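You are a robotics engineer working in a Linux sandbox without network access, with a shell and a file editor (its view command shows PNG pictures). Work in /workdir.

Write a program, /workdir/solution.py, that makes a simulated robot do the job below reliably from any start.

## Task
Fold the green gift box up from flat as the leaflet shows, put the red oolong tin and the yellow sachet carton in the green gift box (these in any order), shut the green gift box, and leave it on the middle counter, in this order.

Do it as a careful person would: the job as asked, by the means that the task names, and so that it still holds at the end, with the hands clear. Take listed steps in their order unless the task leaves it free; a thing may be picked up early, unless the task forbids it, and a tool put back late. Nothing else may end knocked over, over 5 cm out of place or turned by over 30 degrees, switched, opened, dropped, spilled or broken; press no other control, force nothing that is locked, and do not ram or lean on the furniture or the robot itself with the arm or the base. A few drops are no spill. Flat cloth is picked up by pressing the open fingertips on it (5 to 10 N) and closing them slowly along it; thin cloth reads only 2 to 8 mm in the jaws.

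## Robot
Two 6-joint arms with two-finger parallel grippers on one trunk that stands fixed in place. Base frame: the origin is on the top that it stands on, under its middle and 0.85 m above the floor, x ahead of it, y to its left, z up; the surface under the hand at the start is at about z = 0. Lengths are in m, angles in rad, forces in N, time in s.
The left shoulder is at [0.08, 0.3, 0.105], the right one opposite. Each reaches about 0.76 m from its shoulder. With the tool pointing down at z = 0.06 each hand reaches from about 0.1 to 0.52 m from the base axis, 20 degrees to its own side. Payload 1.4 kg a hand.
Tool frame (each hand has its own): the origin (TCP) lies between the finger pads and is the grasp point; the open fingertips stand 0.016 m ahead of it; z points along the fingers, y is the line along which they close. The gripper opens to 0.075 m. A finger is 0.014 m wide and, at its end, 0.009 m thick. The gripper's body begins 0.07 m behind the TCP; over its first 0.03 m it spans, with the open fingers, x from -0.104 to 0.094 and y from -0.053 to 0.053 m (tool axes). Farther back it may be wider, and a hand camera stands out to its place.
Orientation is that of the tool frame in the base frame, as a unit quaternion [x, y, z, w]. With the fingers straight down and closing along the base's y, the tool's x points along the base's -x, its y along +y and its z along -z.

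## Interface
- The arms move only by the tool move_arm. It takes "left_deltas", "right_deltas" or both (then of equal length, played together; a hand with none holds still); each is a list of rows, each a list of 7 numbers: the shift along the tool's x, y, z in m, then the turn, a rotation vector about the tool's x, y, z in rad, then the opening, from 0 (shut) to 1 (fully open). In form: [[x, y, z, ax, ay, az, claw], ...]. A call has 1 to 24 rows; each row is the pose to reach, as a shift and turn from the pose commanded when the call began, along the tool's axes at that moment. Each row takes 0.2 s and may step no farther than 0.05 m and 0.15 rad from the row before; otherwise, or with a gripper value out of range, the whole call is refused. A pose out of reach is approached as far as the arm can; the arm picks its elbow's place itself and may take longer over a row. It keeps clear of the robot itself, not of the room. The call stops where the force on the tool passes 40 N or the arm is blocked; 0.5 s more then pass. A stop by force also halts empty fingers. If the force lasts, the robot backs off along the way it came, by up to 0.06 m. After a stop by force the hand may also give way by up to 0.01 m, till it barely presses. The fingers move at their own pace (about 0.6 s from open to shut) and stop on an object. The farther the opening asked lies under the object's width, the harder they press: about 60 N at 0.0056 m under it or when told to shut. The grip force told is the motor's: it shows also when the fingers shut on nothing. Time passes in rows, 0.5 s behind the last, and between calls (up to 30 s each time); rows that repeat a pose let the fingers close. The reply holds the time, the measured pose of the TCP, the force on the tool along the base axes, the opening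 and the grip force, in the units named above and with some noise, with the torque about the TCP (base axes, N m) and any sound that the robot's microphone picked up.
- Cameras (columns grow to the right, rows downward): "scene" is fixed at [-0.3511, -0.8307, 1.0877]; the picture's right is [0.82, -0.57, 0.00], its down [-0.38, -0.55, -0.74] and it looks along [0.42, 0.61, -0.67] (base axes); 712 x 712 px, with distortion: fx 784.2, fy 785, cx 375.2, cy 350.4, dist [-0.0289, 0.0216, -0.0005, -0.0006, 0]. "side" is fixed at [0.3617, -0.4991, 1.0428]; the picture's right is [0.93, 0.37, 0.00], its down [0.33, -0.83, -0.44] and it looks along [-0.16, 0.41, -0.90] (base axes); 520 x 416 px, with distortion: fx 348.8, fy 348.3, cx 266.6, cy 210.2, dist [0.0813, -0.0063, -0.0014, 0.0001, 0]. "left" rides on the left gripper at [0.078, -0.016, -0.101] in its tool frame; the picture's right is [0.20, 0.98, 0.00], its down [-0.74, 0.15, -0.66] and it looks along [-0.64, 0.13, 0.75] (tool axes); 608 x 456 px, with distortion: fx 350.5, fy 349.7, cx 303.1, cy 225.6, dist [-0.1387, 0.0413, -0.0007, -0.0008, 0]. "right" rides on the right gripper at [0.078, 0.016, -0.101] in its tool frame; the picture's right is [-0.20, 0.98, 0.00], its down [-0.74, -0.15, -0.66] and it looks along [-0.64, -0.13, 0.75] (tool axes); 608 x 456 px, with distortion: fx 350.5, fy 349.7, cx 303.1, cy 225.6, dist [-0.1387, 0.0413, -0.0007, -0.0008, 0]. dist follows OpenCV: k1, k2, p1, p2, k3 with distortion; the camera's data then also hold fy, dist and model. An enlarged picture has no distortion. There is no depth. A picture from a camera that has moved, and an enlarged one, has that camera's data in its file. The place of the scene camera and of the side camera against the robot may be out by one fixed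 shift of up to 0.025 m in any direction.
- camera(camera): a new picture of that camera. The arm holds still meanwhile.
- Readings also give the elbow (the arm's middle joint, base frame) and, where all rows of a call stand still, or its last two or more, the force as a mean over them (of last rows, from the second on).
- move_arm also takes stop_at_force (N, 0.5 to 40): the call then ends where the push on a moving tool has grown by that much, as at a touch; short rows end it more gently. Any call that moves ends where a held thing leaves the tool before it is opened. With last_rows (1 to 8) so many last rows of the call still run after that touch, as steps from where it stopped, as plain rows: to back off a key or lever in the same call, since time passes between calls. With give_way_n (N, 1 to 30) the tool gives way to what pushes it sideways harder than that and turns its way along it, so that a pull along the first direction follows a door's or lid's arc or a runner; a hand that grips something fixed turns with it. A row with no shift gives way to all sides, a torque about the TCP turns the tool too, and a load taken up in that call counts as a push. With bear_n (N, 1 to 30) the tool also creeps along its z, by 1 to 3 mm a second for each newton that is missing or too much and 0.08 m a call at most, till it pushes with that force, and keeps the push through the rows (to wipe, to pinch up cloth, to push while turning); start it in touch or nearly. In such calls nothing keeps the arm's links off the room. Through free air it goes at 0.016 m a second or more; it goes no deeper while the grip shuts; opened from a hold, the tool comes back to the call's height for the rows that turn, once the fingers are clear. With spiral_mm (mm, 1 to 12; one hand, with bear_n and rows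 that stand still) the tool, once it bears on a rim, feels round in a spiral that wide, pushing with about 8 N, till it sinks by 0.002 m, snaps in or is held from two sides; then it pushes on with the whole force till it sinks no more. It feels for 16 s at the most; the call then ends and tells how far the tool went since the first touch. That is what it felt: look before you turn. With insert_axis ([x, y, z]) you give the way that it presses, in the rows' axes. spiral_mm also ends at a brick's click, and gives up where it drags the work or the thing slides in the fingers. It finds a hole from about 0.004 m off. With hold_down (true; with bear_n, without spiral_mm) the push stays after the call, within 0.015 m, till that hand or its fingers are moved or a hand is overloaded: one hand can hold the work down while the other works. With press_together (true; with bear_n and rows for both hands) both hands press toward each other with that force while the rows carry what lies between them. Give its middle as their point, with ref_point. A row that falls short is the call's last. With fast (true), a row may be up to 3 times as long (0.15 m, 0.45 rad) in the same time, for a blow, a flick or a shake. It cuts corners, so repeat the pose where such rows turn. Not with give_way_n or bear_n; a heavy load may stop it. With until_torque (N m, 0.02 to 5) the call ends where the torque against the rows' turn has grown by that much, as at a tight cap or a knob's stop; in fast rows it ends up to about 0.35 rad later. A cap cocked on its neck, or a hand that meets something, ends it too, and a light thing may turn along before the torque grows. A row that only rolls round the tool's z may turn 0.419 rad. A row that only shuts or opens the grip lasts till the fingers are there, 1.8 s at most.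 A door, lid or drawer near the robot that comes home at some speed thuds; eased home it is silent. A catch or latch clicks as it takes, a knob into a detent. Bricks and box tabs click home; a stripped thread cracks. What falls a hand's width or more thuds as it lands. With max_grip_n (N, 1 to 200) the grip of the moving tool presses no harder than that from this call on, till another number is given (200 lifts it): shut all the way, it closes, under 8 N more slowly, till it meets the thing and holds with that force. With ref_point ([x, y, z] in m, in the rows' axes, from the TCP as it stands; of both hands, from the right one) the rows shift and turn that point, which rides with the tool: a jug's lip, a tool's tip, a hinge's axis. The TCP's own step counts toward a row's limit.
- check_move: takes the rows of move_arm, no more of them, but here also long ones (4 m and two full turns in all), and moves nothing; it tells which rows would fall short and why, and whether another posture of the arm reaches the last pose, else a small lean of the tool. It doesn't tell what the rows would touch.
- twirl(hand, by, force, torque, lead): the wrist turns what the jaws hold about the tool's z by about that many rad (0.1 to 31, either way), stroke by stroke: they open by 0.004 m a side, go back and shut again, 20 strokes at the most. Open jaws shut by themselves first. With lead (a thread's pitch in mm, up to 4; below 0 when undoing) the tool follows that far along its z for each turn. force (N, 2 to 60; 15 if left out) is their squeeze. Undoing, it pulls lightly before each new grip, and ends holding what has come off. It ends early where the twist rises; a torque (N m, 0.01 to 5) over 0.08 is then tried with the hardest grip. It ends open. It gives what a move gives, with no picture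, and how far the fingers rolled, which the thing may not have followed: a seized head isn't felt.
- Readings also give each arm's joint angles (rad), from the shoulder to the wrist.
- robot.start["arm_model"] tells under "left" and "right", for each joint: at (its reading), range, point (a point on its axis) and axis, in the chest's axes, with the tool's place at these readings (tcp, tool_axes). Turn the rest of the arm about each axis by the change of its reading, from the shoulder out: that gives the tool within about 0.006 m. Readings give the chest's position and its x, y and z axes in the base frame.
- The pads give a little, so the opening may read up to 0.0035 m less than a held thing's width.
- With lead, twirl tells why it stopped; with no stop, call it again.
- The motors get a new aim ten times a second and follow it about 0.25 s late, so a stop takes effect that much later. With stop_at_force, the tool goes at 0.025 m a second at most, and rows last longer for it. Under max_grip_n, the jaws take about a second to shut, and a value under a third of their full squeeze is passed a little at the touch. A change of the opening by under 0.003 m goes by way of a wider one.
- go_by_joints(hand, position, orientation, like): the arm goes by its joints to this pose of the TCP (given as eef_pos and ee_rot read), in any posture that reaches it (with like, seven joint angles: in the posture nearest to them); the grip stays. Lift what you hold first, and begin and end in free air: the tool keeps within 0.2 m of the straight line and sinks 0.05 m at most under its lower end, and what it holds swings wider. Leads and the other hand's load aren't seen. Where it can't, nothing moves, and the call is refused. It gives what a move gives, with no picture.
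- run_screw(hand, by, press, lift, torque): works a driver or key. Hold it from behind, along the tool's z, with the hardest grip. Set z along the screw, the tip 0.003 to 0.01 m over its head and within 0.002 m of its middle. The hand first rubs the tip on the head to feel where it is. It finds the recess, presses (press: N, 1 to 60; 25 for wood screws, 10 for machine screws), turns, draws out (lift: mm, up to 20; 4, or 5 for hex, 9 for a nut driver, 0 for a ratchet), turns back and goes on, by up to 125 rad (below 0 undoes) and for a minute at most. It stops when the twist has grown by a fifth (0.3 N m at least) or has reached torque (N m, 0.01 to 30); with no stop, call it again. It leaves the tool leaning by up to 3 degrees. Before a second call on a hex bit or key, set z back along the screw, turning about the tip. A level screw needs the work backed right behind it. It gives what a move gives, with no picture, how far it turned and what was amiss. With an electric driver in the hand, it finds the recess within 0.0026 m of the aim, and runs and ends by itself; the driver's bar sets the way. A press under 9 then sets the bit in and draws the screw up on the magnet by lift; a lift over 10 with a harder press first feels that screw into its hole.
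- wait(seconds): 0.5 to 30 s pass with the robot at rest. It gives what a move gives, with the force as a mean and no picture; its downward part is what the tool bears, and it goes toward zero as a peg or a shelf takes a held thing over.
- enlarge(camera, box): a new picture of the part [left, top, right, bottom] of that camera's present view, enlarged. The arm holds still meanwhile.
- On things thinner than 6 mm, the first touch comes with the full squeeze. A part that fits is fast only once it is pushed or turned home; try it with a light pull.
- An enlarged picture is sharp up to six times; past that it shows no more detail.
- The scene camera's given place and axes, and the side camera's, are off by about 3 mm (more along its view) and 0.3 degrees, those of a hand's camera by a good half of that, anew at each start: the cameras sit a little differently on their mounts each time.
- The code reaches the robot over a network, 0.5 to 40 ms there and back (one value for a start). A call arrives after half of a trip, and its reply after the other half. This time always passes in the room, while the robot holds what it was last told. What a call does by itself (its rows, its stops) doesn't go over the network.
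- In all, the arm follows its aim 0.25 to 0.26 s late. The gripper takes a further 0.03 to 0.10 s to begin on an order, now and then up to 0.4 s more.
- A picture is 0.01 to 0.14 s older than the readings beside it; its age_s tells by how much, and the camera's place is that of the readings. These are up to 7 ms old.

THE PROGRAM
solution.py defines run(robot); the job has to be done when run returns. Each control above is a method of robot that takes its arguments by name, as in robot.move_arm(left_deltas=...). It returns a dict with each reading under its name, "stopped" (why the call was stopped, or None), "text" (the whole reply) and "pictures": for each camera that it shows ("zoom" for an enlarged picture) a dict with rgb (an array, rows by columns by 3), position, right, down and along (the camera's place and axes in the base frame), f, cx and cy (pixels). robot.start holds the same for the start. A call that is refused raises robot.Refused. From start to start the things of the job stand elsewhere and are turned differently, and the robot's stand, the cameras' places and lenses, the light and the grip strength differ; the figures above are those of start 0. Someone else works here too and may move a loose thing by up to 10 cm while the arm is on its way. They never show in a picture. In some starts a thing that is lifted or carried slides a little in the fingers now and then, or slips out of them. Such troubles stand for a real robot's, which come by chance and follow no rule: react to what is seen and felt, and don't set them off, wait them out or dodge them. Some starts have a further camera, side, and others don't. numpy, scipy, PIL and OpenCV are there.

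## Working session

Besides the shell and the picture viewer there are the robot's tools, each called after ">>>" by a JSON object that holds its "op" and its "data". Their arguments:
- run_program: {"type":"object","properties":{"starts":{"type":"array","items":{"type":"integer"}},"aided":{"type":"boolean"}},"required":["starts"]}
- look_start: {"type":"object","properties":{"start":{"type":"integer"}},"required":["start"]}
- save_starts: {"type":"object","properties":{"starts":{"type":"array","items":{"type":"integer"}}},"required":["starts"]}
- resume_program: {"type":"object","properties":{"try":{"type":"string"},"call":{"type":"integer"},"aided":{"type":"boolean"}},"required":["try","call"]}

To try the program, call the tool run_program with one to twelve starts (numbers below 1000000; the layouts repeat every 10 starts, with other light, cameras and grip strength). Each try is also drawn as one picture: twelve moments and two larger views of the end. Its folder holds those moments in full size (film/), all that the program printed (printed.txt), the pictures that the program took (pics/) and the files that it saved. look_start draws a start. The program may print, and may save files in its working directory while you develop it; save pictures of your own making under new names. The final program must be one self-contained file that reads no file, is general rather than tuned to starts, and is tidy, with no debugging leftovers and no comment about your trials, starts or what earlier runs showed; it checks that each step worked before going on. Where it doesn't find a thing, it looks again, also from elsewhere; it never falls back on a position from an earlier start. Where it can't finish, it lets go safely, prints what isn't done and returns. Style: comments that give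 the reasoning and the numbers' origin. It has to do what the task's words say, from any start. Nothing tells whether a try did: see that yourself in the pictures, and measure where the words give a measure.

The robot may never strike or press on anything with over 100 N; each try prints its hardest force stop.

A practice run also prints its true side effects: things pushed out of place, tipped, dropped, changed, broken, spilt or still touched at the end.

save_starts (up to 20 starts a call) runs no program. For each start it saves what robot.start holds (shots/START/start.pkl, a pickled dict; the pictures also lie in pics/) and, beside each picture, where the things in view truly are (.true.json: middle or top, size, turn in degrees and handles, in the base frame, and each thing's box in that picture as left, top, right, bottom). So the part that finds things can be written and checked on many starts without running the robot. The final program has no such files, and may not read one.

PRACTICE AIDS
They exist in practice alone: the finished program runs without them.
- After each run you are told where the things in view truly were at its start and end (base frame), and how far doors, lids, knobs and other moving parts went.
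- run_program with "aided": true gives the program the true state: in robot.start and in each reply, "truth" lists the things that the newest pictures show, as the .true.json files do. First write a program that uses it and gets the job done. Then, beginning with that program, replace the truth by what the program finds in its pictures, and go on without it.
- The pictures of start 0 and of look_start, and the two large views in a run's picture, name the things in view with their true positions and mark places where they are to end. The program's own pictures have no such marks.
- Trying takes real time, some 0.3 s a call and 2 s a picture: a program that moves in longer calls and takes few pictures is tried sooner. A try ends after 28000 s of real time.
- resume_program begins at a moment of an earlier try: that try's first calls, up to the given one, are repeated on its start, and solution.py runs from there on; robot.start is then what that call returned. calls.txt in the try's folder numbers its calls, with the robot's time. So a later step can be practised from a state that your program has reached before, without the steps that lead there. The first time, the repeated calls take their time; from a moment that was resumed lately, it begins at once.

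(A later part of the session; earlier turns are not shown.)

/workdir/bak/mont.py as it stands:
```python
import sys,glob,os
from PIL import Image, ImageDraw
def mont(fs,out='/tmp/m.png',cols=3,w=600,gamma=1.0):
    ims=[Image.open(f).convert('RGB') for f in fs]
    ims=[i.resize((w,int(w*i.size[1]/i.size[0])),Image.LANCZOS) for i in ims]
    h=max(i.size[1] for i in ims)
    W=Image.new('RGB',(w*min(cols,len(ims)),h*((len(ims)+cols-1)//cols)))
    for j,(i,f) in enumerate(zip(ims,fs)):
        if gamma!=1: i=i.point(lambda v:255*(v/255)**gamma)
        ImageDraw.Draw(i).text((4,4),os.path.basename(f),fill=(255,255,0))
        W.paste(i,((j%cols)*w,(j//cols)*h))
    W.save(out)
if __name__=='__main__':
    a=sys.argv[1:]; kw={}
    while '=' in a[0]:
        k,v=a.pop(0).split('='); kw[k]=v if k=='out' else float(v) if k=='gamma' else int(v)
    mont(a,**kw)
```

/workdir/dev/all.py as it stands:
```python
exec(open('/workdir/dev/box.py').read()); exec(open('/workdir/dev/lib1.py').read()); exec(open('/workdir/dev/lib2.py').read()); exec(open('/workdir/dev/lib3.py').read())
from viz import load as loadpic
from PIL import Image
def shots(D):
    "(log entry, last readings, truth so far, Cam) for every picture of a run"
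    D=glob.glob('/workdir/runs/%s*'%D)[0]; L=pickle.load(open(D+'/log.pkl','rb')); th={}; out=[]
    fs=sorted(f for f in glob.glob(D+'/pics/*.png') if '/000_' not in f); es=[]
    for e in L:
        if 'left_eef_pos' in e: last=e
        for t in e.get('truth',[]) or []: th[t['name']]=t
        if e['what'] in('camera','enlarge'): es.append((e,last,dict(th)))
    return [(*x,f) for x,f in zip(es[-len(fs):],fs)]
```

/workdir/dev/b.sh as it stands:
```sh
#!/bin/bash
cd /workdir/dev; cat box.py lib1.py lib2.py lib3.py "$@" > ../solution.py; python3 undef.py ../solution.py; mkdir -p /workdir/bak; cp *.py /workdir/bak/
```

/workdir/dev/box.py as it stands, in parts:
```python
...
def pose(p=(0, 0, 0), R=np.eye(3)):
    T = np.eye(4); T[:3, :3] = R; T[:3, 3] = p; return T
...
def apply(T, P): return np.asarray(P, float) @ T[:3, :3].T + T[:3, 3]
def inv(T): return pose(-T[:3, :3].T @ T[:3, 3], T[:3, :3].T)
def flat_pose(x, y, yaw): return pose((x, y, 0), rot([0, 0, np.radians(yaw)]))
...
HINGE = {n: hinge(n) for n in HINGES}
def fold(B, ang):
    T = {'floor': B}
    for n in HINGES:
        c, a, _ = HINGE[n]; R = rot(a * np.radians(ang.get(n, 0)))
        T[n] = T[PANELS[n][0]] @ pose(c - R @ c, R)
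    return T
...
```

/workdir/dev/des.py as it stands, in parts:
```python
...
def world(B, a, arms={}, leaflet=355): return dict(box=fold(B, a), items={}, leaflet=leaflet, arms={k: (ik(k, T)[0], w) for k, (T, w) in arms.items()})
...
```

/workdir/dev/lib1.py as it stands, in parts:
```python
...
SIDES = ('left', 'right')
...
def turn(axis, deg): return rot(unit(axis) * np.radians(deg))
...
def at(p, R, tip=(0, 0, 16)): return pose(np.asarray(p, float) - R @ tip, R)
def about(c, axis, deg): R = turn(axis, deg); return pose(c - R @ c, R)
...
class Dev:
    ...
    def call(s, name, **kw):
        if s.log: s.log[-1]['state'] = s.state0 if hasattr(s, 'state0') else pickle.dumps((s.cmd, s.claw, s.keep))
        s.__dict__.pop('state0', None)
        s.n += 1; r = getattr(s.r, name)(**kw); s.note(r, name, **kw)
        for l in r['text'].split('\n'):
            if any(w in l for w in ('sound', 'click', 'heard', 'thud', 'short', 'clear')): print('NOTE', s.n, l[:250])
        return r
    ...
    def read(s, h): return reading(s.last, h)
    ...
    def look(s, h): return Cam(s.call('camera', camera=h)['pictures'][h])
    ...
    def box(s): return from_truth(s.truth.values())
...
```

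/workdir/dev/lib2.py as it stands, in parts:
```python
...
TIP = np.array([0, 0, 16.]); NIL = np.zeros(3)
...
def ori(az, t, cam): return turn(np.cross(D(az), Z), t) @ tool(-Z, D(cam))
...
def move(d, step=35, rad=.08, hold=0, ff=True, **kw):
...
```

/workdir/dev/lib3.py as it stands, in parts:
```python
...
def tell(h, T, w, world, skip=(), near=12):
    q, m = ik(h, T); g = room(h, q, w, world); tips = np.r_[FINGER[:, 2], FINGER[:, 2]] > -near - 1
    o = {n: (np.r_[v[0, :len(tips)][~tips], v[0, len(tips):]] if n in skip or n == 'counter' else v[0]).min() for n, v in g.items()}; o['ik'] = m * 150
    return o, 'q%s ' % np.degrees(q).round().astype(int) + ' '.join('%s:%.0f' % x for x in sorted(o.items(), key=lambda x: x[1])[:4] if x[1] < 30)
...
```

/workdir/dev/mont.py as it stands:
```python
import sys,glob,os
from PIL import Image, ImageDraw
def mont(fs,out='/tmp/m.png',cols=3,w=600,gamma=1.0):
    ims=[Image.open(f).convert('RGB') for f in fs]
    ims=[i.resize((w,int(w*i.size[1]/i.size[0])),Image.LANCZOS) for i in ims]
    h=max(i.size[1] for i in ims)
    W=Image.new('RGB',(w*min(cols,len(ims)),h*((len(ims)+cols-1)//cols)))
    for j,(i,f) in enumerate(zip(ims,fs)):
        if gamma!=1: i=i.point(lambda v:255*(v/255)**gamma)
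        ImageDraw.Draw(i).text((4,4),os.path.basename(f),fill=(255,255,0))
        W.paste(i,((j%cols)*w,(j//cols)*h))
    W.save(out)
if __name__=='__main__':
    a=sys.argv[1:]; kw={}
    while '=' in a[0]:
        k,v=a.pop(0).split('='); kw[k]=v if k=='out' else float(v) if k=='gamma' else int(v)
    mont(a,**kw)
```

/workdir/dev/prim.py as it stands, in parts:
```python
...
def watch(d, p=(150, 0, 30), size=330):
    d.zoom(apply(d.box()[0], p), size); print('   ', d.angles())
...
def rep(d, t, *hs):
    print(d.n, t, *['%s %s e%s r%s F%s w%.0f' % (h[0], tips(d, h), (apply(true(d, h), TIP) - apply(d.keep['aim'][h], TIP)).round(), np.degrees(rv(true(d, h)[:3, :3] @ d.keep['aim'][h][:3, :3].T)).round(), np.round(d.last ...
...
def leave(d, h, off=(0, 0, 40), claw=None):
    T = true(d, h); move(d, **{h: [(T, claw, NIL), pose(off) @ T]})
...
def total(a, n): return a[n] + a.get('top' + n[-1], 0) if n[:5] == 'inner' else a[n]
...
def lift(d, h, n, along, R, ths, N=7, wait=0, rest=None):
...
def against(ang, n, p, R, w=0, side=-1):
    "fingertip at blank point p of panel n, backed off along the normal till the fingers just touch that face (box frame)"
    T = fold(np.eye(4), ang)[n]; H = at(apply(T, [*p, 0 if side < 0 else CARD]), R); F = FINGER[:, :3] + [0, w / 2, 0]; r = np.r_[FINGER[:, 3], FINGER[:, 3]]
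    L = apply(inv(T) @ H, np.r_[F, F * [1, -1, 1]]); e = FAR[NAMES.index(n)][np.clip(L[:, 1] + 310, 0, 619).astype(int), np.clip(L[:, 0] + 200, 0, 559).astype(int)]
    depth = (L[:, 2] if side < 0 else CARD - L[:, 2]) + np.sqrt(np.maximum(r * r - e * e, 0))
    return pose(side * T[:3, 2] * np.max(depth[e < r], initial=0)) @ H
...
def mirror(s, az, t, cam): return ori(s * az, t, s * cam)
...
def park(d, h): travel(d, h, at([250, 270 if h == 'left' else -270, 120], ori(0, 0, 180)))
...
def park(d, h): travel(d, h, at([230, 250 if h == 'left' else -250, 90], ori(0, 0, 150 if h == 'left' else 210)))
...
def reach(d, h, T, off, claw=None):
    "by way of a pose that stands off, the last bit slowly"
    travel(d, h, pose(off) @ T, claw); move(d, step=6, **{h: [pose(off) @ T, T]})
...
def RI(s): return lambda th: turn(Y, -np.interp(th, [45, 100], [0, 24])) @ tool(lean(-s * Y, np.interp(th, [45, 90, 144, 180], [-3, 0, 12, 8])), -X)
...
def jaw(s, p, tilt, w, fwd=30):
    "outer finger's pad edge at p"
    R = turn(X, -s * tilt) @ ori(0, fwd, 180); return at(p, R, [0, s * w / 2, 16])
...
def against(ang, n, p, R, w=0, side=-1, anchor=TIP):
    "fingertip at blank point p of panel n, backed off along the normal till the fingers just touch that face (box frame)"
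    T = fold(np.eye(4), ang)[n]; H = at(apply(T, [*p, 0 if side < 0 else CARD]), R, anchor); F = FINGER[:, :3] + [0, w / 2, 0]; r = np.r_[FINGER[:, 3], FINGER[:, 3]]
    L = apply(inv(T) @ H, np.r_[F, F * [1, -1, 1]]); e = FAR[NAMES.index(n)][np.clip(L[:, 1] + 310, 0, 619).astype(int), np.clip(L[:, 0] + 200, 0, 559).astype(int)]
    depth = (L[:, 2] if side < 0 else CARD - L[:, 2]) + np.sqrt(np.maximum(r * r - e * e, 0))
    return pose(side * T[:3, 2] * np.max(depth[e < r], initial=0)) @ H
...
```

>>> {"op": "resume_program", "data": {"try": "049_start9", "call": 165, "aided": true}}

```text
start 9: the program ran to its end; ended at 367 s after 35 calls; force stops 0; side effects: none; picture: runs/056_start9/film.png
truly, at the start (base frame, m): green gift box middle [0.133, 0.069, 0.002], turned -102.0 degrees; red oolong tin middle [0.289, 0.321, 0.009], turned 114.0 degrees; green gift box inside top [0.137, 0.068, 0.003], turned -102.0 degrees; yellow sachet carton middle [0.372, -0.156, 0.009], turned 23.0 degrees; middle counter top [0.23, 0.02, 0.0], turned -90.0 degrees; gift box leaflet middle [0.504, 0.117, 0.133], turned -90.0 degrees; green gift box left lid wing middle [0.311, 0.128, 0.002], turned to 0.0 degrees (shut 90.0, open 0.0); green gift box left back ear middle [0.233, 0.153, 0.002], turned to 0.0 degrees (shut 90.0, open 0.0); green gift box left inner wall middle [0.17, 0.246, 0.002], turned to -0.0 degrees (shut 90.0, open 0.0); green gift box left wall top middle [0.163, 0.213, 0.002], turned to -0.0 degrees (shut 90.0, open 0.0); green gift box left outer wall middle [0.156, 0.18, 0.002], turned to -0.0 degrees (shut 90.0, open 0.0); green gift box right lid wing middle [0.273, -0.057, 0.002], turned to 0.0 degrees (shut 90.0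, open 0.0); green gift box tuck flap middle [0.367, 0.02, 0.002], turned to -0.0 degrees (shut 90.0, open 0.0); green gift box lid middle [0.292, 0.035, 0.002], turned to -0.0 degrees (shut 90.0, open 0.0); green gift box back wall middle [0.213, 0.052, 0.002], turned to -0.0 degrees (shut 90.0, open 0.0); green gift box right back ear middle [0.191, -0.048, 0.002], turned to 0.0 degrees (shut 90.0, open 0.0)
truly, at the end (base frame, m): green gift box middle [0.243, -0.029, 0.002], turned -88.0 degrees; red oolong tin middle [0.299, 0.338, 0.009], turned 126.0 degrees; green gift box inside top [0.247, -0.029, 0.004], turned -88.0 degrees; yellow sachet carton middle [0.372, -0.156, 0.009], turned 23.0 degrees; middle counter top [0.23, 0.02, 0.0], turned -90.0 degrees; green gift box left front ear middle [0.206, 0.057, 0.033], turned to 72.3 degrees (shut 90.0, open 0.0); green gift box left back ear middle [0.284, 0.062, 0.036], turned to 63.9 degrees (shut 90.0, open 0.0); green gift box left outer wall middle [0.239, 0.084, 0.003], turned to 2.7 degrees (shut 90.0, open 0.0); green gift box left lid wing middle [0.335, 0.069, 0.103], turned to 0.2 degrees (shut 90.0, open 0.0); green gift box front wall middle [0.188, -0.031, 0.032], turned to 83.3 degrees (shut 90.0, open 0.0); green gift box back wall middle [0.306, -0.027, 0.031], turned to 67.0 degrees (shut 90.0, open 0.0); green gift box left wall top middle [0.238, 0.118, 0.004], turned to -0.6 degrees (shut 90.0, open 0.0); green gift box right inner wall middle [0.249, -0.21, 0.002], turned to 0.7 degrees (shut 90.0, open 0.0); green gift box left inner wall middle [0.237, 0.142, 0.025], turned to 44.5 degrees (shut 90.0, open 0.0); green gift box lid middle [0.338, -0.025, 0.105], turned to -0.3 degrees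 (shut 90.0, open 0.0); green gift box right wall top middle [0.247, -0.177, 0.002], turned to 0.9 degrees (shut 90.0, open 0.0)
truly, parts that move: green gift box left lid wing turns from 90 (shut) to 0 (open) degrees: 0 at the start, 0 to 0.2 on the way, 0.2 at the end; green gift box left back ear turns from 90 (shut) to 0 (open) degrees: 0 at the start, 0 to 82.9 on the way, 63.9 at the end; green gift box left inner wall turns from 90 (shut) to 0 (open) degrees: -0 at the start, -0 to 88.2 on the way, 44.5 at the end; green gift box left wall top turns from 90 (shut) to 0 (open) degrees: -0 at the start, -0.7 to 12.9 on the way, -0.6 at the end; green gift box left outer wall turns from 90 (shut) to 0 (open) degrees: -0 at the start, -0.1 to 9.2 on the way, 2.7 at the end; green gift box right lid wing turns from 90 (shut) to 0 (open) degrees: 0 at the start, -5.3 to 0 on the way, -5.3 at the end; green gift box tuck flap turns from 90 (shut) to 0 (open) degrees: -0 at the start, -0 to 49.6 on the way, 49.6 at the end; green gift box lid turns from 90 (shut) to 0 (open) degrees: -0 at the start, -0.3 to -0 on the way, -0.3 at the end
167 pre l [-21.3 239.4   5.6] e[ 4.  3. -0.] r[ 1. -1. -1.] F[-3.  8. -0.] w41 [241. -38.   2.] 0 t0 | back=72 bearL=80 fearL=76 fearR=-11 front=80 innerL=13 tuck=50 wingR=-5
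169 p2 l [-21.9 217.2  41.6] e[3. 3. 1.] r[ 1. -1. -0.] F[ 3.  5. -2.] w41 [241. -38.   2.] 0 t0 | innerL=40 topL=13
171 over l [-19.9 233.   23.2] e[-1. 37. -1.] r[10. -2.  0.] F[ 5. 12.  8.] w40 [240. -38.   2.] 0 t0 | innerL=30 topL=1
173 over l [-16.  166.6  56.5] e[-4. -1.  1.] r[-0.  1. -1.] F[-1.  4. -2.] w42 [240. -38.   2.] 0 t0 | innerL=88 outerL=9 topL=11
175 over l [ -0.8 111.2  79.3] e[ 1. -4.  2.] r[-1. -0. -0.] F[-1.  5. -2.] w41 [240. -38.   2.] 0 t0 | innerL=45 outerL=3 topL=-1
177 over l [-0.4 77.9 57.6] e[-3.  3. -5.] r[ 1.  0. -0.] F[ 2. -4.  2.] w41 [240. -38.   2.] 0 t0 | 
178 w36 l [ 9.9 61.7 51.8] e[ 1. -6.  3.] r[-1. -0. -1.] F[-2.  5. -0.] w36 [240. -38.   2.] 0 t0 | bearL=83
181 down g0 l [12.6 73.8 38.7] e[-2.  2.  2.] r[ 0. -0. -0.] F[-2.  4. -1.] w30 [243. -39.   2.] -1 t0 | bearL=67
182 down g0 l [16.7 76.4 30.2] e[-3.  1.  2.] r[ 0.  0. -0.] F[1. 2. 0.] w24 [245. -40.   2.] -2 t0 | bearL=59 outerR=-2
183 down g0 l [23.6 75.5 22.6] e[ 2. -0.  0.] r[-1. -0.  0.] F[-1. -0.  3.] w24 [245. -40.   2.] -2 t0 | bearL=56
184 down g0 l [23.6 73.9 18.3] e[ 2. -1.  1.] r[-1. -0.  0.] F[-1. -1.  2.] w24 [245. -39.   2.] -2 t0 | bearL=54
185 down g0 l [25.7 71.8 14.8] e[ 4. -3.  2.] r[-1. -1.  0.] F[ 1. -1.  5.] w24 [245. -39.   2.] -2 t0 | fearL=78 front=83
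186 down g0 l [30.1 70.1 11.3] e[ 5. -4.  3.] r[-1. -1.  0.] F[-0.  0.  6.] w24 [243. -39.   2.] -1 t1 | back=69 bearL=52 front=87
189 shut g0 l [33.1 74.8  8.8] e[ 7. -4.  2.] r[-1. -2.  0.] F[ 0. -6.  2.] w18 [242. -40.   3.] -1 t1 | bearL=46 front=89
191 shut g0 l [33.3 75.5  7.3] e[ 6. -4.  3.] r[-1. -2.  0.] F[ 2. -5.  1.] w13 [242. -39.   4.] 0 t1 | bearL=49 fearL=75
193 shut g0 l [33.5 76.2  6.6] e[ 6. -5.  4.] r[-1. -2.  0.] F[-1. -5.  7.] w10 [242. -39.   3.] 0 t1 | 
195 shut g0 l [35.8 77.9  6.5] e[ 7. -6.  4.] r[-2. -2.  0.] F[-2. -4.  5.] w5 [242. -40.   2.] 1 t1 | front=85
196 loose l [27.6 72.3 10. ] e[-2. -1.  2.] r[ 0. -0. -0.] F[ 1.  0. -1.] w23 [242. -32.   2.] 2 t1 | back=67 bearL=54 fearL=73 front=83
199 away l [11.3 72.3 73.1] e[-2.  1. -0.] r[ 1.  0. -0.] F[ 1. -2. -1.] w30 [243. -29.   2.] 2 t1 | bearL=64
    [243. -29.   2.] 2 t1 |
```

```bash
cd /workdir/dev; cat >> prim.py <<'E'
def over(s, th, ph, ps, r, tilt, fwd, u, w):
    k = 'LR'[s < 0]; A = {'outer' + k: th, 'top' + k: ph, 'inner' + k: ps}; R = turn(X, -s * tilt) @ ori(0, fwd, 180)
    return against(A, 'inner' + k, (u, s * (151 + r)), R, w, anchor=[0, -s * (w / 2 + 4), 16]), w / 75, fold(np.eye(4), A)['inner' + k][:3, 2]
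OVER = [(10, 7, 52, 33, 36, 3, -3, 0), (25, 8, 58, 30, 32, 10, -3, 0), (45, 8, 62, 28, 28, 20, -3, 30), (65, 8, 64, 28, 25, 28, -3, 42), (88, 9, 68, 29, 24, 30, 0, 42), (90, 10, 82, 30, 25, 32, 2, 42)]
def side(d, s, free):
    k = 'LR'[s < 0]; h = SIDES[s < 0]; n = 'inner' + k; B, a = d.box()
    def V(x): T, c, m = over(s, *x); return B @ T, c, 1.2 * B[:3, :3] @ m
    x0 = (0, a['top' + k], a[n], 36, 38, -3, -3, 0); reach(d, h, pose([0, 5 * s, 1]) @ V(x0)[0], [0, 15 * s, 25], 0); rep(d, 'under', h)
    for xs in ([x0] + OVER[:2], OVER[2:4], OVER[4:]):
        move(d, step=7, **{h: [V(x) for x in xs]}); d.look(h); rep(d, 'over', h)
    def W(tilt, w, depth, u, fwd, F=0):
        return B @ jaw(s, [u, s * 84.8, 62.5 - depth], tilt, w, fwd), w / 75, -F * Z
    move(d, step=6, hold=1, **{h: [W(22, 36, 20, 8, 33)]}); rep(d, 'w36', h)
    free()
    for x in ((10, 30, 28, 18, 36), (0, 24, 34, 26, 38), (0, 24, 40, 28, 38), (0, 24, 45, 28, 38), (0, 24, 50, 28, 38), (0, 24, 54, 28, 38)):
        move(d, step=5, hold=2, **{h: [W(*x)]}); rep(d, 'down g%.0f' % d.last[h + '_finger_force'], h)
        if d.last[h + '_wrist_force'][2] > 22: break
    d.look(h); z = x[2]
    for w, dz in ((18, 2), (13, 4), (9, 6), (5, 6)):
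        move(d, step=3, hold=3, **{h: [W(0, w, z + dz, 28, 38)]}); d.look(h); rep(d, 'shut g%.0f' % d.last[h + '_finger_force'], h)
    G = W(0, 9, z, 28, 38)[0]
    move(d, hold=4, **{h: [(G, .3)]}); rep(d, 'loose', h)
    move(d, hold=1, **{h: [(pose([-15, 0, 65]) @ G, .4)]}); d.call('wait', seconds=3); d.look(h); rep(d, 'away', h); watch(d, (0, 0, 50), 380)
E
cat > e27.py <<'E'
FROM = ('049_start9', 165)
def job(d):
    lift(d, 'left', 'innerL', -25, RI(1), (45, 72), N=6, wait=3, rest=38)
    side(d, 1, lambda: (leave(d, 'right', (0, -10, 15)), park(d, 'right')))
E
./b.sh prim.py e27.py
```

```text
built
```

>>> {"op": "resume_program", "data": {"try": "049_start9", "call": 165, "aided": true}}

```text
start 9: the program ran to its end; ended at 383 s after 42 calls; force stops 0; side effects: gift box front is still touched; gift box left side is still touched; gift box left inner is still touched; picture: runs/057_start9/film.png
truly, at the start (base frame, m): green gift box middle [0.133, 0.069, 0.002], turned -102.0 degrees; red oolong tin middle [0.289, 0.321, 0.009], turned 114.0 degrees; green gift box inside top [0.137, 0.068, 0.003], turned -102.0 degrees; yellow sachet carton middle [0.372, -0.156, 0.009], turned 23.0 degrees; middle counter top [0.23, 0.02, 0.0], turned -90.0 degrees; gift box leaflet middle [0.504, 0.117, 0.133], turned -90.0 degrees; green gift box left lid wing middle [0.311, 0.128, 0.002], turned to 0.0 degrees (shut 90.0, open 0.0); green gift box left back ear middle [0.233, 0.153, 0.002], turned to 0.0 degrees (shut 90.0, open 0.0); green gift box left inner wall middle [0.17, 0.246, 0.002], turned to -0.0 degrees (shut 90.0, open 0.0); green gift box left wall top middle [0.163, 0.213, 0.002], turned to -0.0 degrees (shut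 90.0, open 0.0); green gift box left outer wall middle [0.156, 0.18, 0.002], turned to -0.0 degrees (shut 90.0, open 0.0); green gift box right lid wing middle [0.273, -0.057, 0.002], turned to 0.0 degrees (shut 90.0, open 0.0); green gift box tuck flap middle [0.367, 0.02, 0.002], turned to -0.0 degrees (shut 90.0, open 0.0); green gift box lid middle [0.292, 0.035, 0.002], turned to -0.0 degrees (shut 90.0, open 0.0); green gift box back wall middle [0.213, 0.052, 0.002], turned to -0.0 degrees (shut 90.0, open 0.0); green gift box right back ear middle [0.191, -0.048, 0.002], turned to 0.0 degrees (shut 90.0, open 0.0)
truly, at the end (base frame, m): green gift box middle [0.223, -0.023, 0.051], turned -93.0 degrees; red oolong tin middle [0.299, 0.338, 0.009], turned 126.0 degrees; green gift box inside top [0.227, -0.023, 0.051], turned -93.0 degrees; yellow sachet carton middle [0.372, -0.156, 0.009], turned 23.0 degrees; middle counter top [0.23, 0.02, 0.0], turned -90.0 degrees; green gift box left inner wall middle [0.243, 0.037, 0.096], turned to 118.0 degrees (shut 90.0, open 0.0); green gift box left outer wall middle [0.24, 0.055, 0.091], turned to 89.8 degrees (shut 90.0, open 0.0); green gift box left back ear middle [0.275, 0.052, 0.078], turned to 89.4 degrees (shut 90.0, open 0.0); green gift box left wall top middle [0.253, 0.048, 0.12], turned to 36.7 degrees (shut 90.0, open 0.0); green gift box left front ear middle [0.207, 0.051, 0.108], turned to 89.5 degrees (shut 90.0, open 0.0); green gift box back wall middle [0.289, -0.026, 0.053], turned to 74.5 degrees (shut 90.0, open 0.0); green gift box front wall middle [0.181, -0.028, 0.102], turned to 75.4 degrees (shut 90.0, open 0.0); green gift box right inner wall middle [0.213, -0.201, 0.024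], turned to 1.4 degrees (shut 90.0, open 0.0); green gift box left lid wing middle [0.346, 0.055, 0.128], turned to 0.2 degrees (shut 90.0, open 0.0); green gift box right wall top middle [0.214, -0.168, 0.028], turned to 1.4 degrees (shut 90.0, open 0.0); green gift box lid middle [0.341, -0.038, 0.114], turned to -0.3 degrees (shut 90.0, open 0.0)
truly, parts that move: green gift box left lid wing turns from 90 (shut) to 0 (open) degrees: 0 at the start, 0 to 0.2 on the way, 0.2 at the end; green gift box left back ear turns from 90 (shut) to 0 (open) degrees: 0 at the start, 0 to 100.1 on the way, 89.4 at the end; green gift box left inner wall turns from 90 (shut) to 0 (open) degrees: -0 at the start, -0 to 129.3 on the way, 118 at the end; green gift box left wall top turns from 90 (shut) to 0 (open) degrees: -0 at the start, -0 to 56.1 on the way, 36.7 at the end; green gift box left outer wall turns from 90 (shut) to 0 (open) degrees: -0 at the start, -0 to 93.2 on the way, 89.8 at the end; green gift box right lid wing turns from 90 (shut) to 0 (open) degrees: 0 at the start, -5.3 to 0 on the way, -5.3 at the end; green gift box tuck flap turns from 90 (shut) to 0 (open) degrees: -0 at the start, -0 to -0 on the way, -0 at the end; green gift box lid turns from 90 (shut) to 0 (open) degrees: -0 at the start, -0.3 to -0 on the way, -0.3 at the end
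74 outerL=2
176 rest l [-27.6 217.8  61.2] e[-2.  2.  2.] r[0. 0. 0.] F[-2.  1. -3.] w0 [241. -38.   2.] 0 t0 | innerL=40 outerL=0 topL=1
178 under l [ -2.1 193.7  13.7] e[ 1. -0. -1.] r[ 0. -0. -0.] F[1. 2. 2.] w0 [241. -38.   2.] 0 t0 | 
180 over l [ -0.9 148.1  62.7] e[ 2. -4.  4.] r[-1. -1. -1.] F[-0.  2. -3.] w0 [241. -38.   2.] 0 t0 | innerL=63 outerL=26 topL=8
182 over l [ -3.9 114.1  78.8] e[-1. -2.  4.] r[-1. -0. -1.] F[ 0.  3. -2.] w42 [241. -38.   2.] 0 t0 | fearL=81 front=77 innerL=68 outerL=62
184 over l [-3.5 74.1 62. ] e[-6. -1. -0.] r[-0.  1. -1.] F[0. 1. 5.] w42 [241. -38.   2.] 0 t0 | bearL=89 fearL=89 innerL=85 outerL=88 topL=11
185 w36 l [ 7.8 68.3 51.2] e[-0.  0.  2.] r[-0. -1. -0.] F[-2.  6.  2.] w36 [241. -38.   2.] 0 t0 | bearL=100 fearL=104 innerL=105 outerL=93
188 down g1 l [12.  72.6 40.2] e[-1. -8.  3.] r[-1.  0. -1.] F[-1.  4.  0.] w30 [245. -48.   2.] -1 t0 | bearL=90 fearL=90 innerL=129 outerL=90
STOP 189 stopped in row 5 (left hand): the held thing left the tool; the commanded pose is now the measured one
189 down g0 l [14.3 73.7 33.8] e[0. 0. 0.] r[0. 0. 0.] F[-0.  0.  1.] w27 [253. -48.   2.] -2 t0 | innerL=123 topL=28
190 down g17 l [16.  74.8 25.3] e[ 5. -7.  3.] r[-2. -1. -0.] F[-2.  3.  6.] w23 [255. -46.   2.] -2 t0 | innerL=124 topL=35
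191 down g8 l [17.4 74.7 22.5] e[ 6. -5.  5.] r[-2. -2. -0.] F[-3.  2. 10.] w25 [256. -45.   2.] -1 t0 | innerL=122 topL=37
192 down g8 l [18.6 74.6 19.4] e[ 7. -6.  7.] r[-1. -2. -0.] F[-4.  1. 14.] w25 [256. -45.   2.] -1 t0 | 
193 down g7 l [19.5 74.7 17. ] e[ 8. -5.  8.] r[-2. -2. -0.] F[-4.  1. 13.] w25 [256. -45.   2.] -1 t0 | topL=40
196 shut g11 l [18.9 78.5 14.5] e[ 8. -6.  8.] r[-2. -2.  0.] F[-6. -0. 12.] w18 [257. -46.   2.] -1 t0 | topL=46
STOP 197 stopped in row 4 (left hand): the held thing left the tool; the commanded pose is now the measured one
198 shut g11 l [19.5 79.3 13.5] e[0. 0. 0.] r[0. 0. 0.] F[-1.  4.  1.] w14 [258. -46.   2.] 0 t0 | topL=51
200 shut g16 l [19.2 81.8 11.7] e[ 8. -7.  9.] r[-2. -3.  0.] F[-2.  1. 16.] w10 [258. -47.   2.] 0 t0 | topL=54
202 shut g44 l [19.4 82.6 11.6] e[ 9. -8.  9.] r[-2. -3.  0.] F[-4. -2. 14.] w8 [259. -46.   4.] 0 t2 | back=74 innerL=123 topL=56
203 loose l [18.6 74.  11.1] e[ 0. -2.  3.] r[-1. -0.  1.] F[1. 3. 0.] w23 [252. -34.   2.] 1 t0 | innerL=120 topL=44
206 away l [24.8 69.7 71.4] e[-3.  3. -2.] r[1. 1. 0.] F[0. 2. 1.] w30 [223. -23.  51.] -3 t26 | front=75 innerL=118 outerR=-3 topL=37
    [223. -23.  51.] -3 t26 |
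```

```bash
cd /workdir/dev; python3 - <<'E'
s=open('prim.py').read()
i=s.rindex("    def W(tilt, w, depth, u, fwd, F=0):")
s=s[:i]+'''    def W(tilt, w, depth, u, fwd, F=0):
        return d.box()[0] @ jaw(s, [u, s * 84.8, 62.5 - depth], tilt, w, fwd), w / 75, -F * Z
    def go(*x, hold=2):
        for _ in range(3):
            if 'left the tool' not in (move(d, step=5, hold=hold, **{h: [W(*x)]})['stopped'] or ''): break
        rep(d, '%s g%.0f' % (x, d.last[h + '_finger_force']), h)
    go(22, 36, 18, 24, 38); free()
    for x in ((10, 32, 26, 28, 44), (0, 26, 34, 30, 50), (0, 24, 42, 30, 50, 8), (0, 24, 45, 30, 50, 18), (0, 24, 47, 30, 50, 27)): go(*x)
    d.look(h); watch(d, (0, 80, 50), 200)
    for w in (18, 13, 9, 5): go(0, w, 48, 30, 50, 27, hold=3)
    d.look(h); d.call('wait', seconds=3); go(0, 30, 48, 30, 50, 20); go(0, 45, 38, 30, 50); G = W(20, 60, 10, 10, 40)[0]
    move(d, step=10, hold=1, **{h: [(G, .8), (pose([-5, 0, 30]) @ G, .8)]}); d.call('wait', seconds=3); d.look(h); rep(d, 'away', h); watch(d, (0, 0, 50), 380)
'''
s=s.replace("(45, 8, 62, 28, 28, 20, -3, 30), (65, 8, 64, 28, 25, 28, -3, 42), (88, 9, 68, 29, 24, 30, 0, 42), (90, 10, 82, 30, 25, 32, 2, 42)","(45, 8, 62, 28, 28, 22, 6, 30), (65, 8, 64, 28, 25, 32, 15, 42), (88, 9, 68, 29, 24, 36, 22, 42), (90, 10, 82, 30, 25, 38, 24, 42)")
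open('prim.py','w').write(s)
E
./b.sh prim.py e27.py
```

```text
built
```

>>> {"op": "resume_program", "data": {"try": "049_start9", "call": 165, "aided": true}}

```text
start 9: the program ran to its end; ended at 396 s after 49 calls; force stops 1, the hardest at 40 N; side effects: gift box left side is still touched; gift box left inner is still touched; picture: runs/058_start9/film.png
truly, at the start (base frame, m): green gift box middle [0.133, 0.069, 0.002], turned -102.0 degrees; red oolong tin middle [0.289, 0.321, 0.009], turned 114.0 degrees; green gift box inside top [0.137, 0.068, 0.003], turned -102.0 degrees; yellow sachet carton middle [0.372, -0.156, 0.009], turned 23.0 degrees; middle counter top [0.23, 0.02, 0.0], turned -90.0 degrees; gift box leaflet middle [0.504, 0.117, 0.133], turned -90.0 degrees; green gift box left lid wing middle [0.311, 0.128, 0.002], turned to 0.0 degrees (shut 90.0, open 0.0); green gift box left back ear middle [0.233, 0.153, 0.002], turned to 0.0 degrees (shut 90.0, open 0.0); green gift box left inner wall middle [0.17, 0.246, 0.002], turned to -0.0 degrees (shut 90.0, open 0.0); green gift box left wall top middle [0.163, 0.213, 0.002], turned to -0.0 degrees (shut 90.0, open 0.0); green gift box left outer wall middle [0.156, 0.18, 0.002], turned to -0.0 degrees (shut 90.0, open 0.0); green gift box right lid wing middle [0.273, -0.057, 0.002], turned to 0.0 degrees (shut 90.0, open 0.0); green gift box tuck flap middle [0.367, 0.02, 0.002], turned to -0.0 degrees (shut 90.0, open 0.0); green gift box lid middle [0.292, 0.035, 0.002], turned to -0.0 degrees (shut 90.0, open 0.0); green gift box back wall middle [0.213, 0.052, 0.002], turned to -0.0 degrees (shut 90.0, open 0.0); green gift box right back ear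 middle [0.191, -0.048, 0.002], turned to 0.0 degrees (shut 90.0, open 0.0)
truly, at the end (base frame, m): green gift box middle [0.215, -0.063, 0.036], turned -80.0 degrees; red oolong tin middle [0.299, 0.338, 0.009], turned 126.0 degrees; green gift box inside top [0.219, -0.062, 0.037], turned -80.0 degrees; yellow sachet carton middle [0.379, -0.155, 0.009], turned 21.0 degrees; green gift box left back ear middle [0.24, 0.021, 0.079], turned to 80.2 degrees (shut 90.0, open 0.0); green gift box left inner wall middle [0.207, 0.01, 0.11], turned to 84.2 degrees (shut 90.0, open 0.0); green gift box left outer wall middle [0.201, 0.029, 0.077], turned to 60.5 degrees (shut 90.0, open 0.0); green gift box left wall top middle [0.201, 0.04, 0.109], turned to 29.4 degrees (shut 90.0, open 0.0); green gift box left front ear middle [0.169, 0.008, 0.083], turned to 80.6 degrees (shut 90.0, open 0.0); green gift box left lid wing middle [0.286, 0.029, 0.15], turned to 0.2 degrees (shut 90.0, open 0.0); green gift box back wall middle [0.275, -0.056, 0.061], turned to 76.1 degrees (shut 90.0, open 0.0); green gift box right inner wall middle [0.246, -0.239, 0.008], turned to 1.1 degrees (shut 90.0, open 0.0); green gift box right wall top middle [0.24, -0.207, 0.013], turned to 1.3 degrees (shut 90.0, open 0.0); green gift box right front ear middle [0.174, -0.177, 0.052], turned to -10.6 degrees (shut 90.0, open 0.0); green gift box lid middle [0.302, -0.063, 0.136], turned to -0.3 degrees (shut 90.0, open 0.0); green gift box front wall middle [0.161, -0.077, 0.069], turned to 78.1 degrees (shut 90.0, open 0.0)
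truly, parts that move: green gift box left lid wing turns from 90 (shut) to 0 (open) degrees: 0 at the start, 0 to 0.2 on the way, 0.2 at the end; green gift box left back ear turns from 90 (shut) to 0 (open) degrees: 0 at the start, 0 to 90 on the way, 80.2 at the end; green gift box left inner wall turns from 90 (shut) to 0 (open) degrees: -0 at the start, -0 to 128.3 on the way, 84.2 at the end; green gift box left wall top turns from 90 (shut) to 0 (open) degrees: -0 at the start, -0 to 52.7 on the way, 29.4 at the end; green gift box left outer wall turns from 90 (shut) to 0 (open) degrees: -0 at the start, -0 to 90.5 on the way, 60.5 at the end; green gift box right lid wing turns from 90 (shut) to 0 (open) degrees: 0 at the start, -5.3 to 0 on the way, -5.3 at the end; green gift box tuck flap turns from 90 (shut) to 0 (open) degrees: -0 at the start, -0 to -0 on the way, -0 at the end; green gift box lid turns from 90 (shut) to 0 (open) degrees: -0 at the start, -0.3 to -0 on the way, -0.3 at the end
: the held thing left the tool; the commanded pose is now the measured one
STOP 193 stopped in row 2 (left hand): the held thing left the tool; the commanded pose is now the measured one
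193 (0, 24, 42, 30, 50, 8) g4 l [32.2 73.3 23.3] e[0. 0. 0.] r[0. 0. 0.] F[-0. -5.  2.] w27 [251. -54.   2.] 0 t0 | innerL=122 topL=36
STOP 194 stopped in row 2 (left hand): the held thing left the tool; the commanded pose is now the measured one
STOP 195 stopped in row 2 (left hand): the held thing left the tool; the commanded pose is now the measured one
STOP 196 stopped in row 2 (left hand): the held thing left the tool; the commanded pose is now the measured one
196 (0, 24, 45, 30, 50, 18) g3 l [33.1 73.7 24.1] e[0. 0. 0.] r[0. 0. 0.] F[-1. -5.  1.] w28 [252. -55.   2.] 0 t0 | 
STOP 197 stopped in row 2 (left hand): the held thing left the tool; the commanded pose is now the measured one
STOP 198 stopped in row 2 (left hand): the held thing left the tool; the commanded pose is now the measured one
STOP 199 stopped in row 2 (left hand): the held thing left the tool; the commanded pose is now the measured one
199 (0, 24, 47, 30, 50, 27) g7 l [32.4 73.3 24.2] e[0. 0. 0.] r[0. 0. 0.] F[ 0. -3.  0.] w27 [253. -57.   2.] 0 t0 | 
    [253. -57.   2.] 0 t0 | 
STOP 202 stopped in row 6 (left hand): the held thing left the tool; the commanded pose is now the measured one
203 (0, 18, 48, 30, 50, 27) g38 l [31.3 76.2  7. ] e[-0.  2. -7.] r[ 1.  0. -0.] F[12. -2. 26.] w22 [253. -55.   2.] 4 t0 | back=74 innerL=123 topL=42
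204 (0, 13, 48, 30, 50, 27) g40 l [31.3 78.   4.8] e[ -1.   2. -10.] r[-0.  1.  0.] F[11.  0. 26.] w16 [252. -53.   2.] 5 t1 | topL=46
205 (0, 9, 48, 30, 50, 27) g38 l [30.9 78.4  4.9] e[ -1.  -0. -10.] r[-1.  1.  0.] F[12. -0. 23.] w16 [251. -52.   3.] 6 t1 | 
206 (0, 5, 48, 30, 50, 27) g36 l [31.4 78.7  5.3] e[-1. -2. -9.] r[-1.  1.  0.] F[11. -4. 24.] w16 [250. -51.   4.] 7 t2 | 
STOP 209 stopped in row 2 (left hand): the force on the tool passed its limit at 40 N (the readings are from after the stop); the commanded
209 (0, 30, 48, 30, 50, 20) g8 l [29.5 76.6  6.4] e[0. 0. 0.] r[0. 0. 0.] F[-0.  1. 16.] w20 [251. -49.   2.] 10 t0 | back=76
210 (0, 45, 38, 30, 50) g1 l [30.1 65.3 15.2] e[-8.  3. -9.] r[ 2.  2. -1.] F[1. 5. 1.] w45 [246. -50.   3.] 12 t0 | innerL=104 outerL=88 topL=38
213 away l [33.8 70.5 83.7] e[-3.  5. -9.] r[ 2.  1. -0.] F[ 0. -1. -2.] w60 [215. -63.  36.] 10 t10 | bearL=80 fearL=81 innerL=84 outerL=60 topL=29
    [215. -63.  36.] 10 t10 |
```

```bash
cd /workdir; ls runs/058_start9/pics | grep png | tr '\n' ' '; python3 dev/mont.py gamma=0.6 cols=3 w=560 $(ls runs/058_start9/pics/*.png | tail -6); grep -n "g[0-9]* l" runs/058_start9/printed.txt | head -4
```

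```text
209_left.png 211_left.png 215_left.png 217_left.png 220_left.png 225_left.png 227_left.png 229_left.png 246_left.png 247_zoom.png 253_left.png 260_left.png 261_zoom.png 10:185 (22, 36, 18, 24, 38) g3 l [24.3 71.3 52.8] e[2. 3. 2.] r[ 1. -1.  1.] F[-2.  2.  1.] w34 [241. -38.   2.] -1 t0 | bearL=90 fearL=90 innerL=107 outerL=90
11:188 (10, 32, 26, 28, 44) g2 l [27.7 72.4 40.6] e[-0. -5.  1.] r[-1.  0. -0.] F[-0.  4. -1.] w32 [241. -47.   2.] -1 t0 | innerL=128
12:STOP 189 stopped in row 4 (left hand): the held thing left the tool; the commanded pose is now the measured one
13:190 (0, 26, 34, 30, 50) g2 l [29.5 71.9 34.5] e[ 1. -2.  6.] r[-0. -1. -1.] F[-0.  6.  4.] w26 [248. -52.   2.] 0 t0 | innerL=125 topL=28
```

View /tmp/m.png

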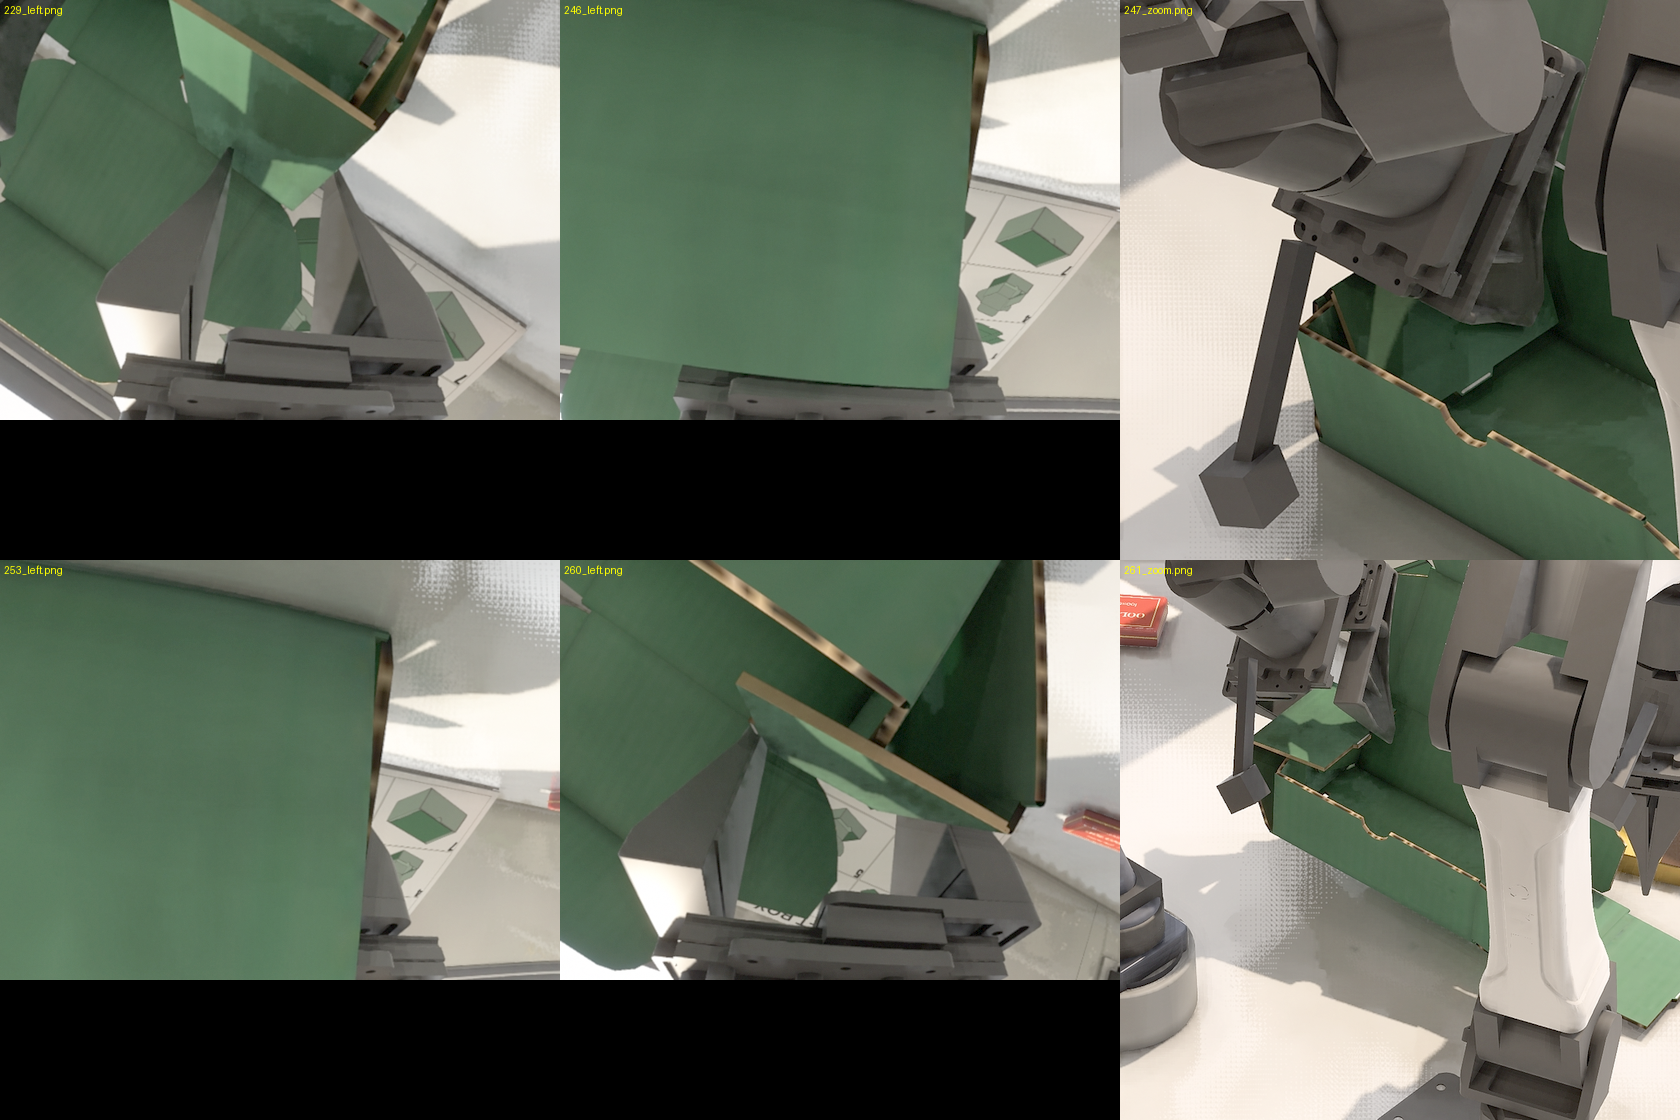

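```bash
cd /workdir/dev
cat >> prim.py <<'E'
def again(d, **kw):
    for _ in range(6):
        r = move(d, **kw)
        if 'left the tool' not in (r['stopped'] or ''): break
        kw.update({h: kw[h][-1:] for h in SIDES if h in kw})
    return r
def held(s, th, x, tilt, fwd=12, u=-4):
    "shut jaws, tip x along the tool's axis short of the top crease"
    c, ax, _ = HINGE['outer' + 'LR'[s < 0]]; R = turn(X, -s * tilt) @ ori(0, fwd, 180)
    return at(apply(about(c, ax, th), [u, s * 144.3, 1.5]) - x * turn(X, -s * tilt) @ -Z, R)
def topfold(d, s, TH=80):
    k = 'LR'[s < 0]; h = SIDES[s < 0]; n = 'inner' + k; B, a = d.box(); O = s * B[:3, 1]; t0 = total(a, n)
    def end(th): return apply(fold(np.eye(4), {n: th - min(th / 4, 11), 'top' + k: min(th / 4, 11)})[n], [-22, s * 209.5, 0])
    drop = np.clip(end(t0)[2] - 2.5, 0, 13)
    def P(th, o=0, z=0, F=0):
        p = end(th) + [0, s * o, z - drop]; w = np.clip(abs(p[1]) - 136, 18, 75)
        return B @ jaw(s, p, 3, w, np.interp(th, [35, 88], [0, 12])), w / 75, -F * O
    T, c, _ = P(t0, 7); reach(d, h, T, [0, 0, 22], c); move(d, step=3, **{h: [P(t0), P(t0, F=5)]}); rep(d, 'pre', h)
    move(d, step=5, **{h: [P(t, F=np.interp(t, [25, 60, 88], [5, 2.5, 1])) for t in np.linspace(t0, 88, 9)[1:]]}); d.look(h); rep(d, 'p2', h)
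    G = B @ at([-10, s * 151, 33], ori(0, 12, 180)); move(d, step=6, **{h: [(G, .2, NIL)]}); again(d, hold=3, **{h: [(G, 0)]}); rep(d, 'pinch', h)
    def U(th):
        T = held(s, th, 0, (90 - TH) * th / TH, u=-10 + 6 * th / TH); o = turn(X, s * th) @ [0, s * 6.7, 0]
        return B @ pose(o - 31 * turn(X, -s * (90 - TH) * th / TH) @ -Z) @ T
    again(d, step=7, hold=2, **{h: [(U(t), None, 1.5 * B[:3, :3] @ turn(X, s * t) @ Z) for t in np.linspace(0, TH, 9)[1:]]}); d.look(h); rep(d, 'up', h)
    G = B @ held(s, TH, -1, 90 - TH)
    move(d, step=6, **{h: [(U(TH), 10 / 75), U(TH), G]}); rep(d, 'deep', h); again(d, hold=4, **{h: [(G, 0, NIL)]}); d.look(h); rep(d, 'pinch2', h)
    def V(th, F=0): return B @ held(s, th, 0, np.interp(th, [8, 30, TH], [-18, -5, 90 - TH])), None, -F * B[:3, :3] @ turn(X, s * th) @ Z
    for ts in ((70, 60, 50), (40, 30), (20, 8)):
        again(d, step=6, hold=1, **{h: [V(t, 2.5) for t in ts]}); d.look(h); rep(d, 'fold%d' % ts[-1], h)
    d.call('wait', seconds=5)
    again(d, step=8, **{h: [V(t) for t in (20, 30, 40, 50)]}); G = V(50)[0]
    move(d, step=8, **{h: [(G, .1), (pose([0, -15 * s, 10]) @ G, .6), (pose([0, -25 * s, 65]) @ G, .9)]}); d.look(h); rep(d, 'rest', h); watch(d, (0, 80, 50), 250)
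E
cat > e28.py <<'E'
FROM = ('049_start9', 165)
def job(d):
    topfold(d, 1)
E
./b.sh prim.py e28.py; cat > t.py <<'E'
from des import *
B=flat_pose(241,-38,0)
for th,x,tilt in ((90,37,0),(80,37,10),(80,0,10),(75,0,15),(50,0,0),(30,0,-5),(8,0,-18)):
    T=B@held(1,th,x,tilt); W=world(B,dict(back=74,front=79,bearL=80,fearL=80,outerL=th,topL=90-tilt-th),{'right':(B@at([-3,-50,3],mirror(1,80,36,280)),0)},400)
    print(th,x,apply(inv(B)@T,TIP),{k:round(v) for k,v in tell('left',T,3,W)[0].items() if v<30})
E
python3 t.py
```

```text
built
90 37 [-4.  83.3 99.5] {'tuck': 29, 'topL': 29, 'innerL': -1}
80 37 [ -4.  100.3  98. ] {'topL': 29, 'innerL': -1}
80 0 [-4.  93.9 61.6] {'lid': 22, 'tuck': 21, 'fearL': 11, 'bearL': 18, 'wingL': 19, 'outerL': 0, 'topL': -1, 'innerL': -1}
75 0 [-4.  99.1 60.4] {'lid': 27, 'tuck': 29, 'fearL': 11, 'bearL': 19, 'wingL': 20, 'outerL': 0, 'topL': -1, 'innerL': -1}
50 0 [ -4.  122.5  48.2] {'lid': 18, 'tuck': 21, 'fearL': 23, 'bearL': 28, 'wingL': 16, 'outerL': 0, 'topL': -1, 'innerL': -1}
30 0 [ -4.  136.1  32. ] {'lid': 16, 'tuck': 26, 'wingL': 9, 'outerL': -1, 'topL': -1, 'innerL': -1}
8 0 [ -4.  143.7  10. ] {'back': 24, 'lid': 0, 'tuck': 18, 'fearL': 16, 'bearL': 16, 'wingL': 0, 'outerL': -4, 'topL': -1, 'innerL': -1, 'other arm': 18}
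```

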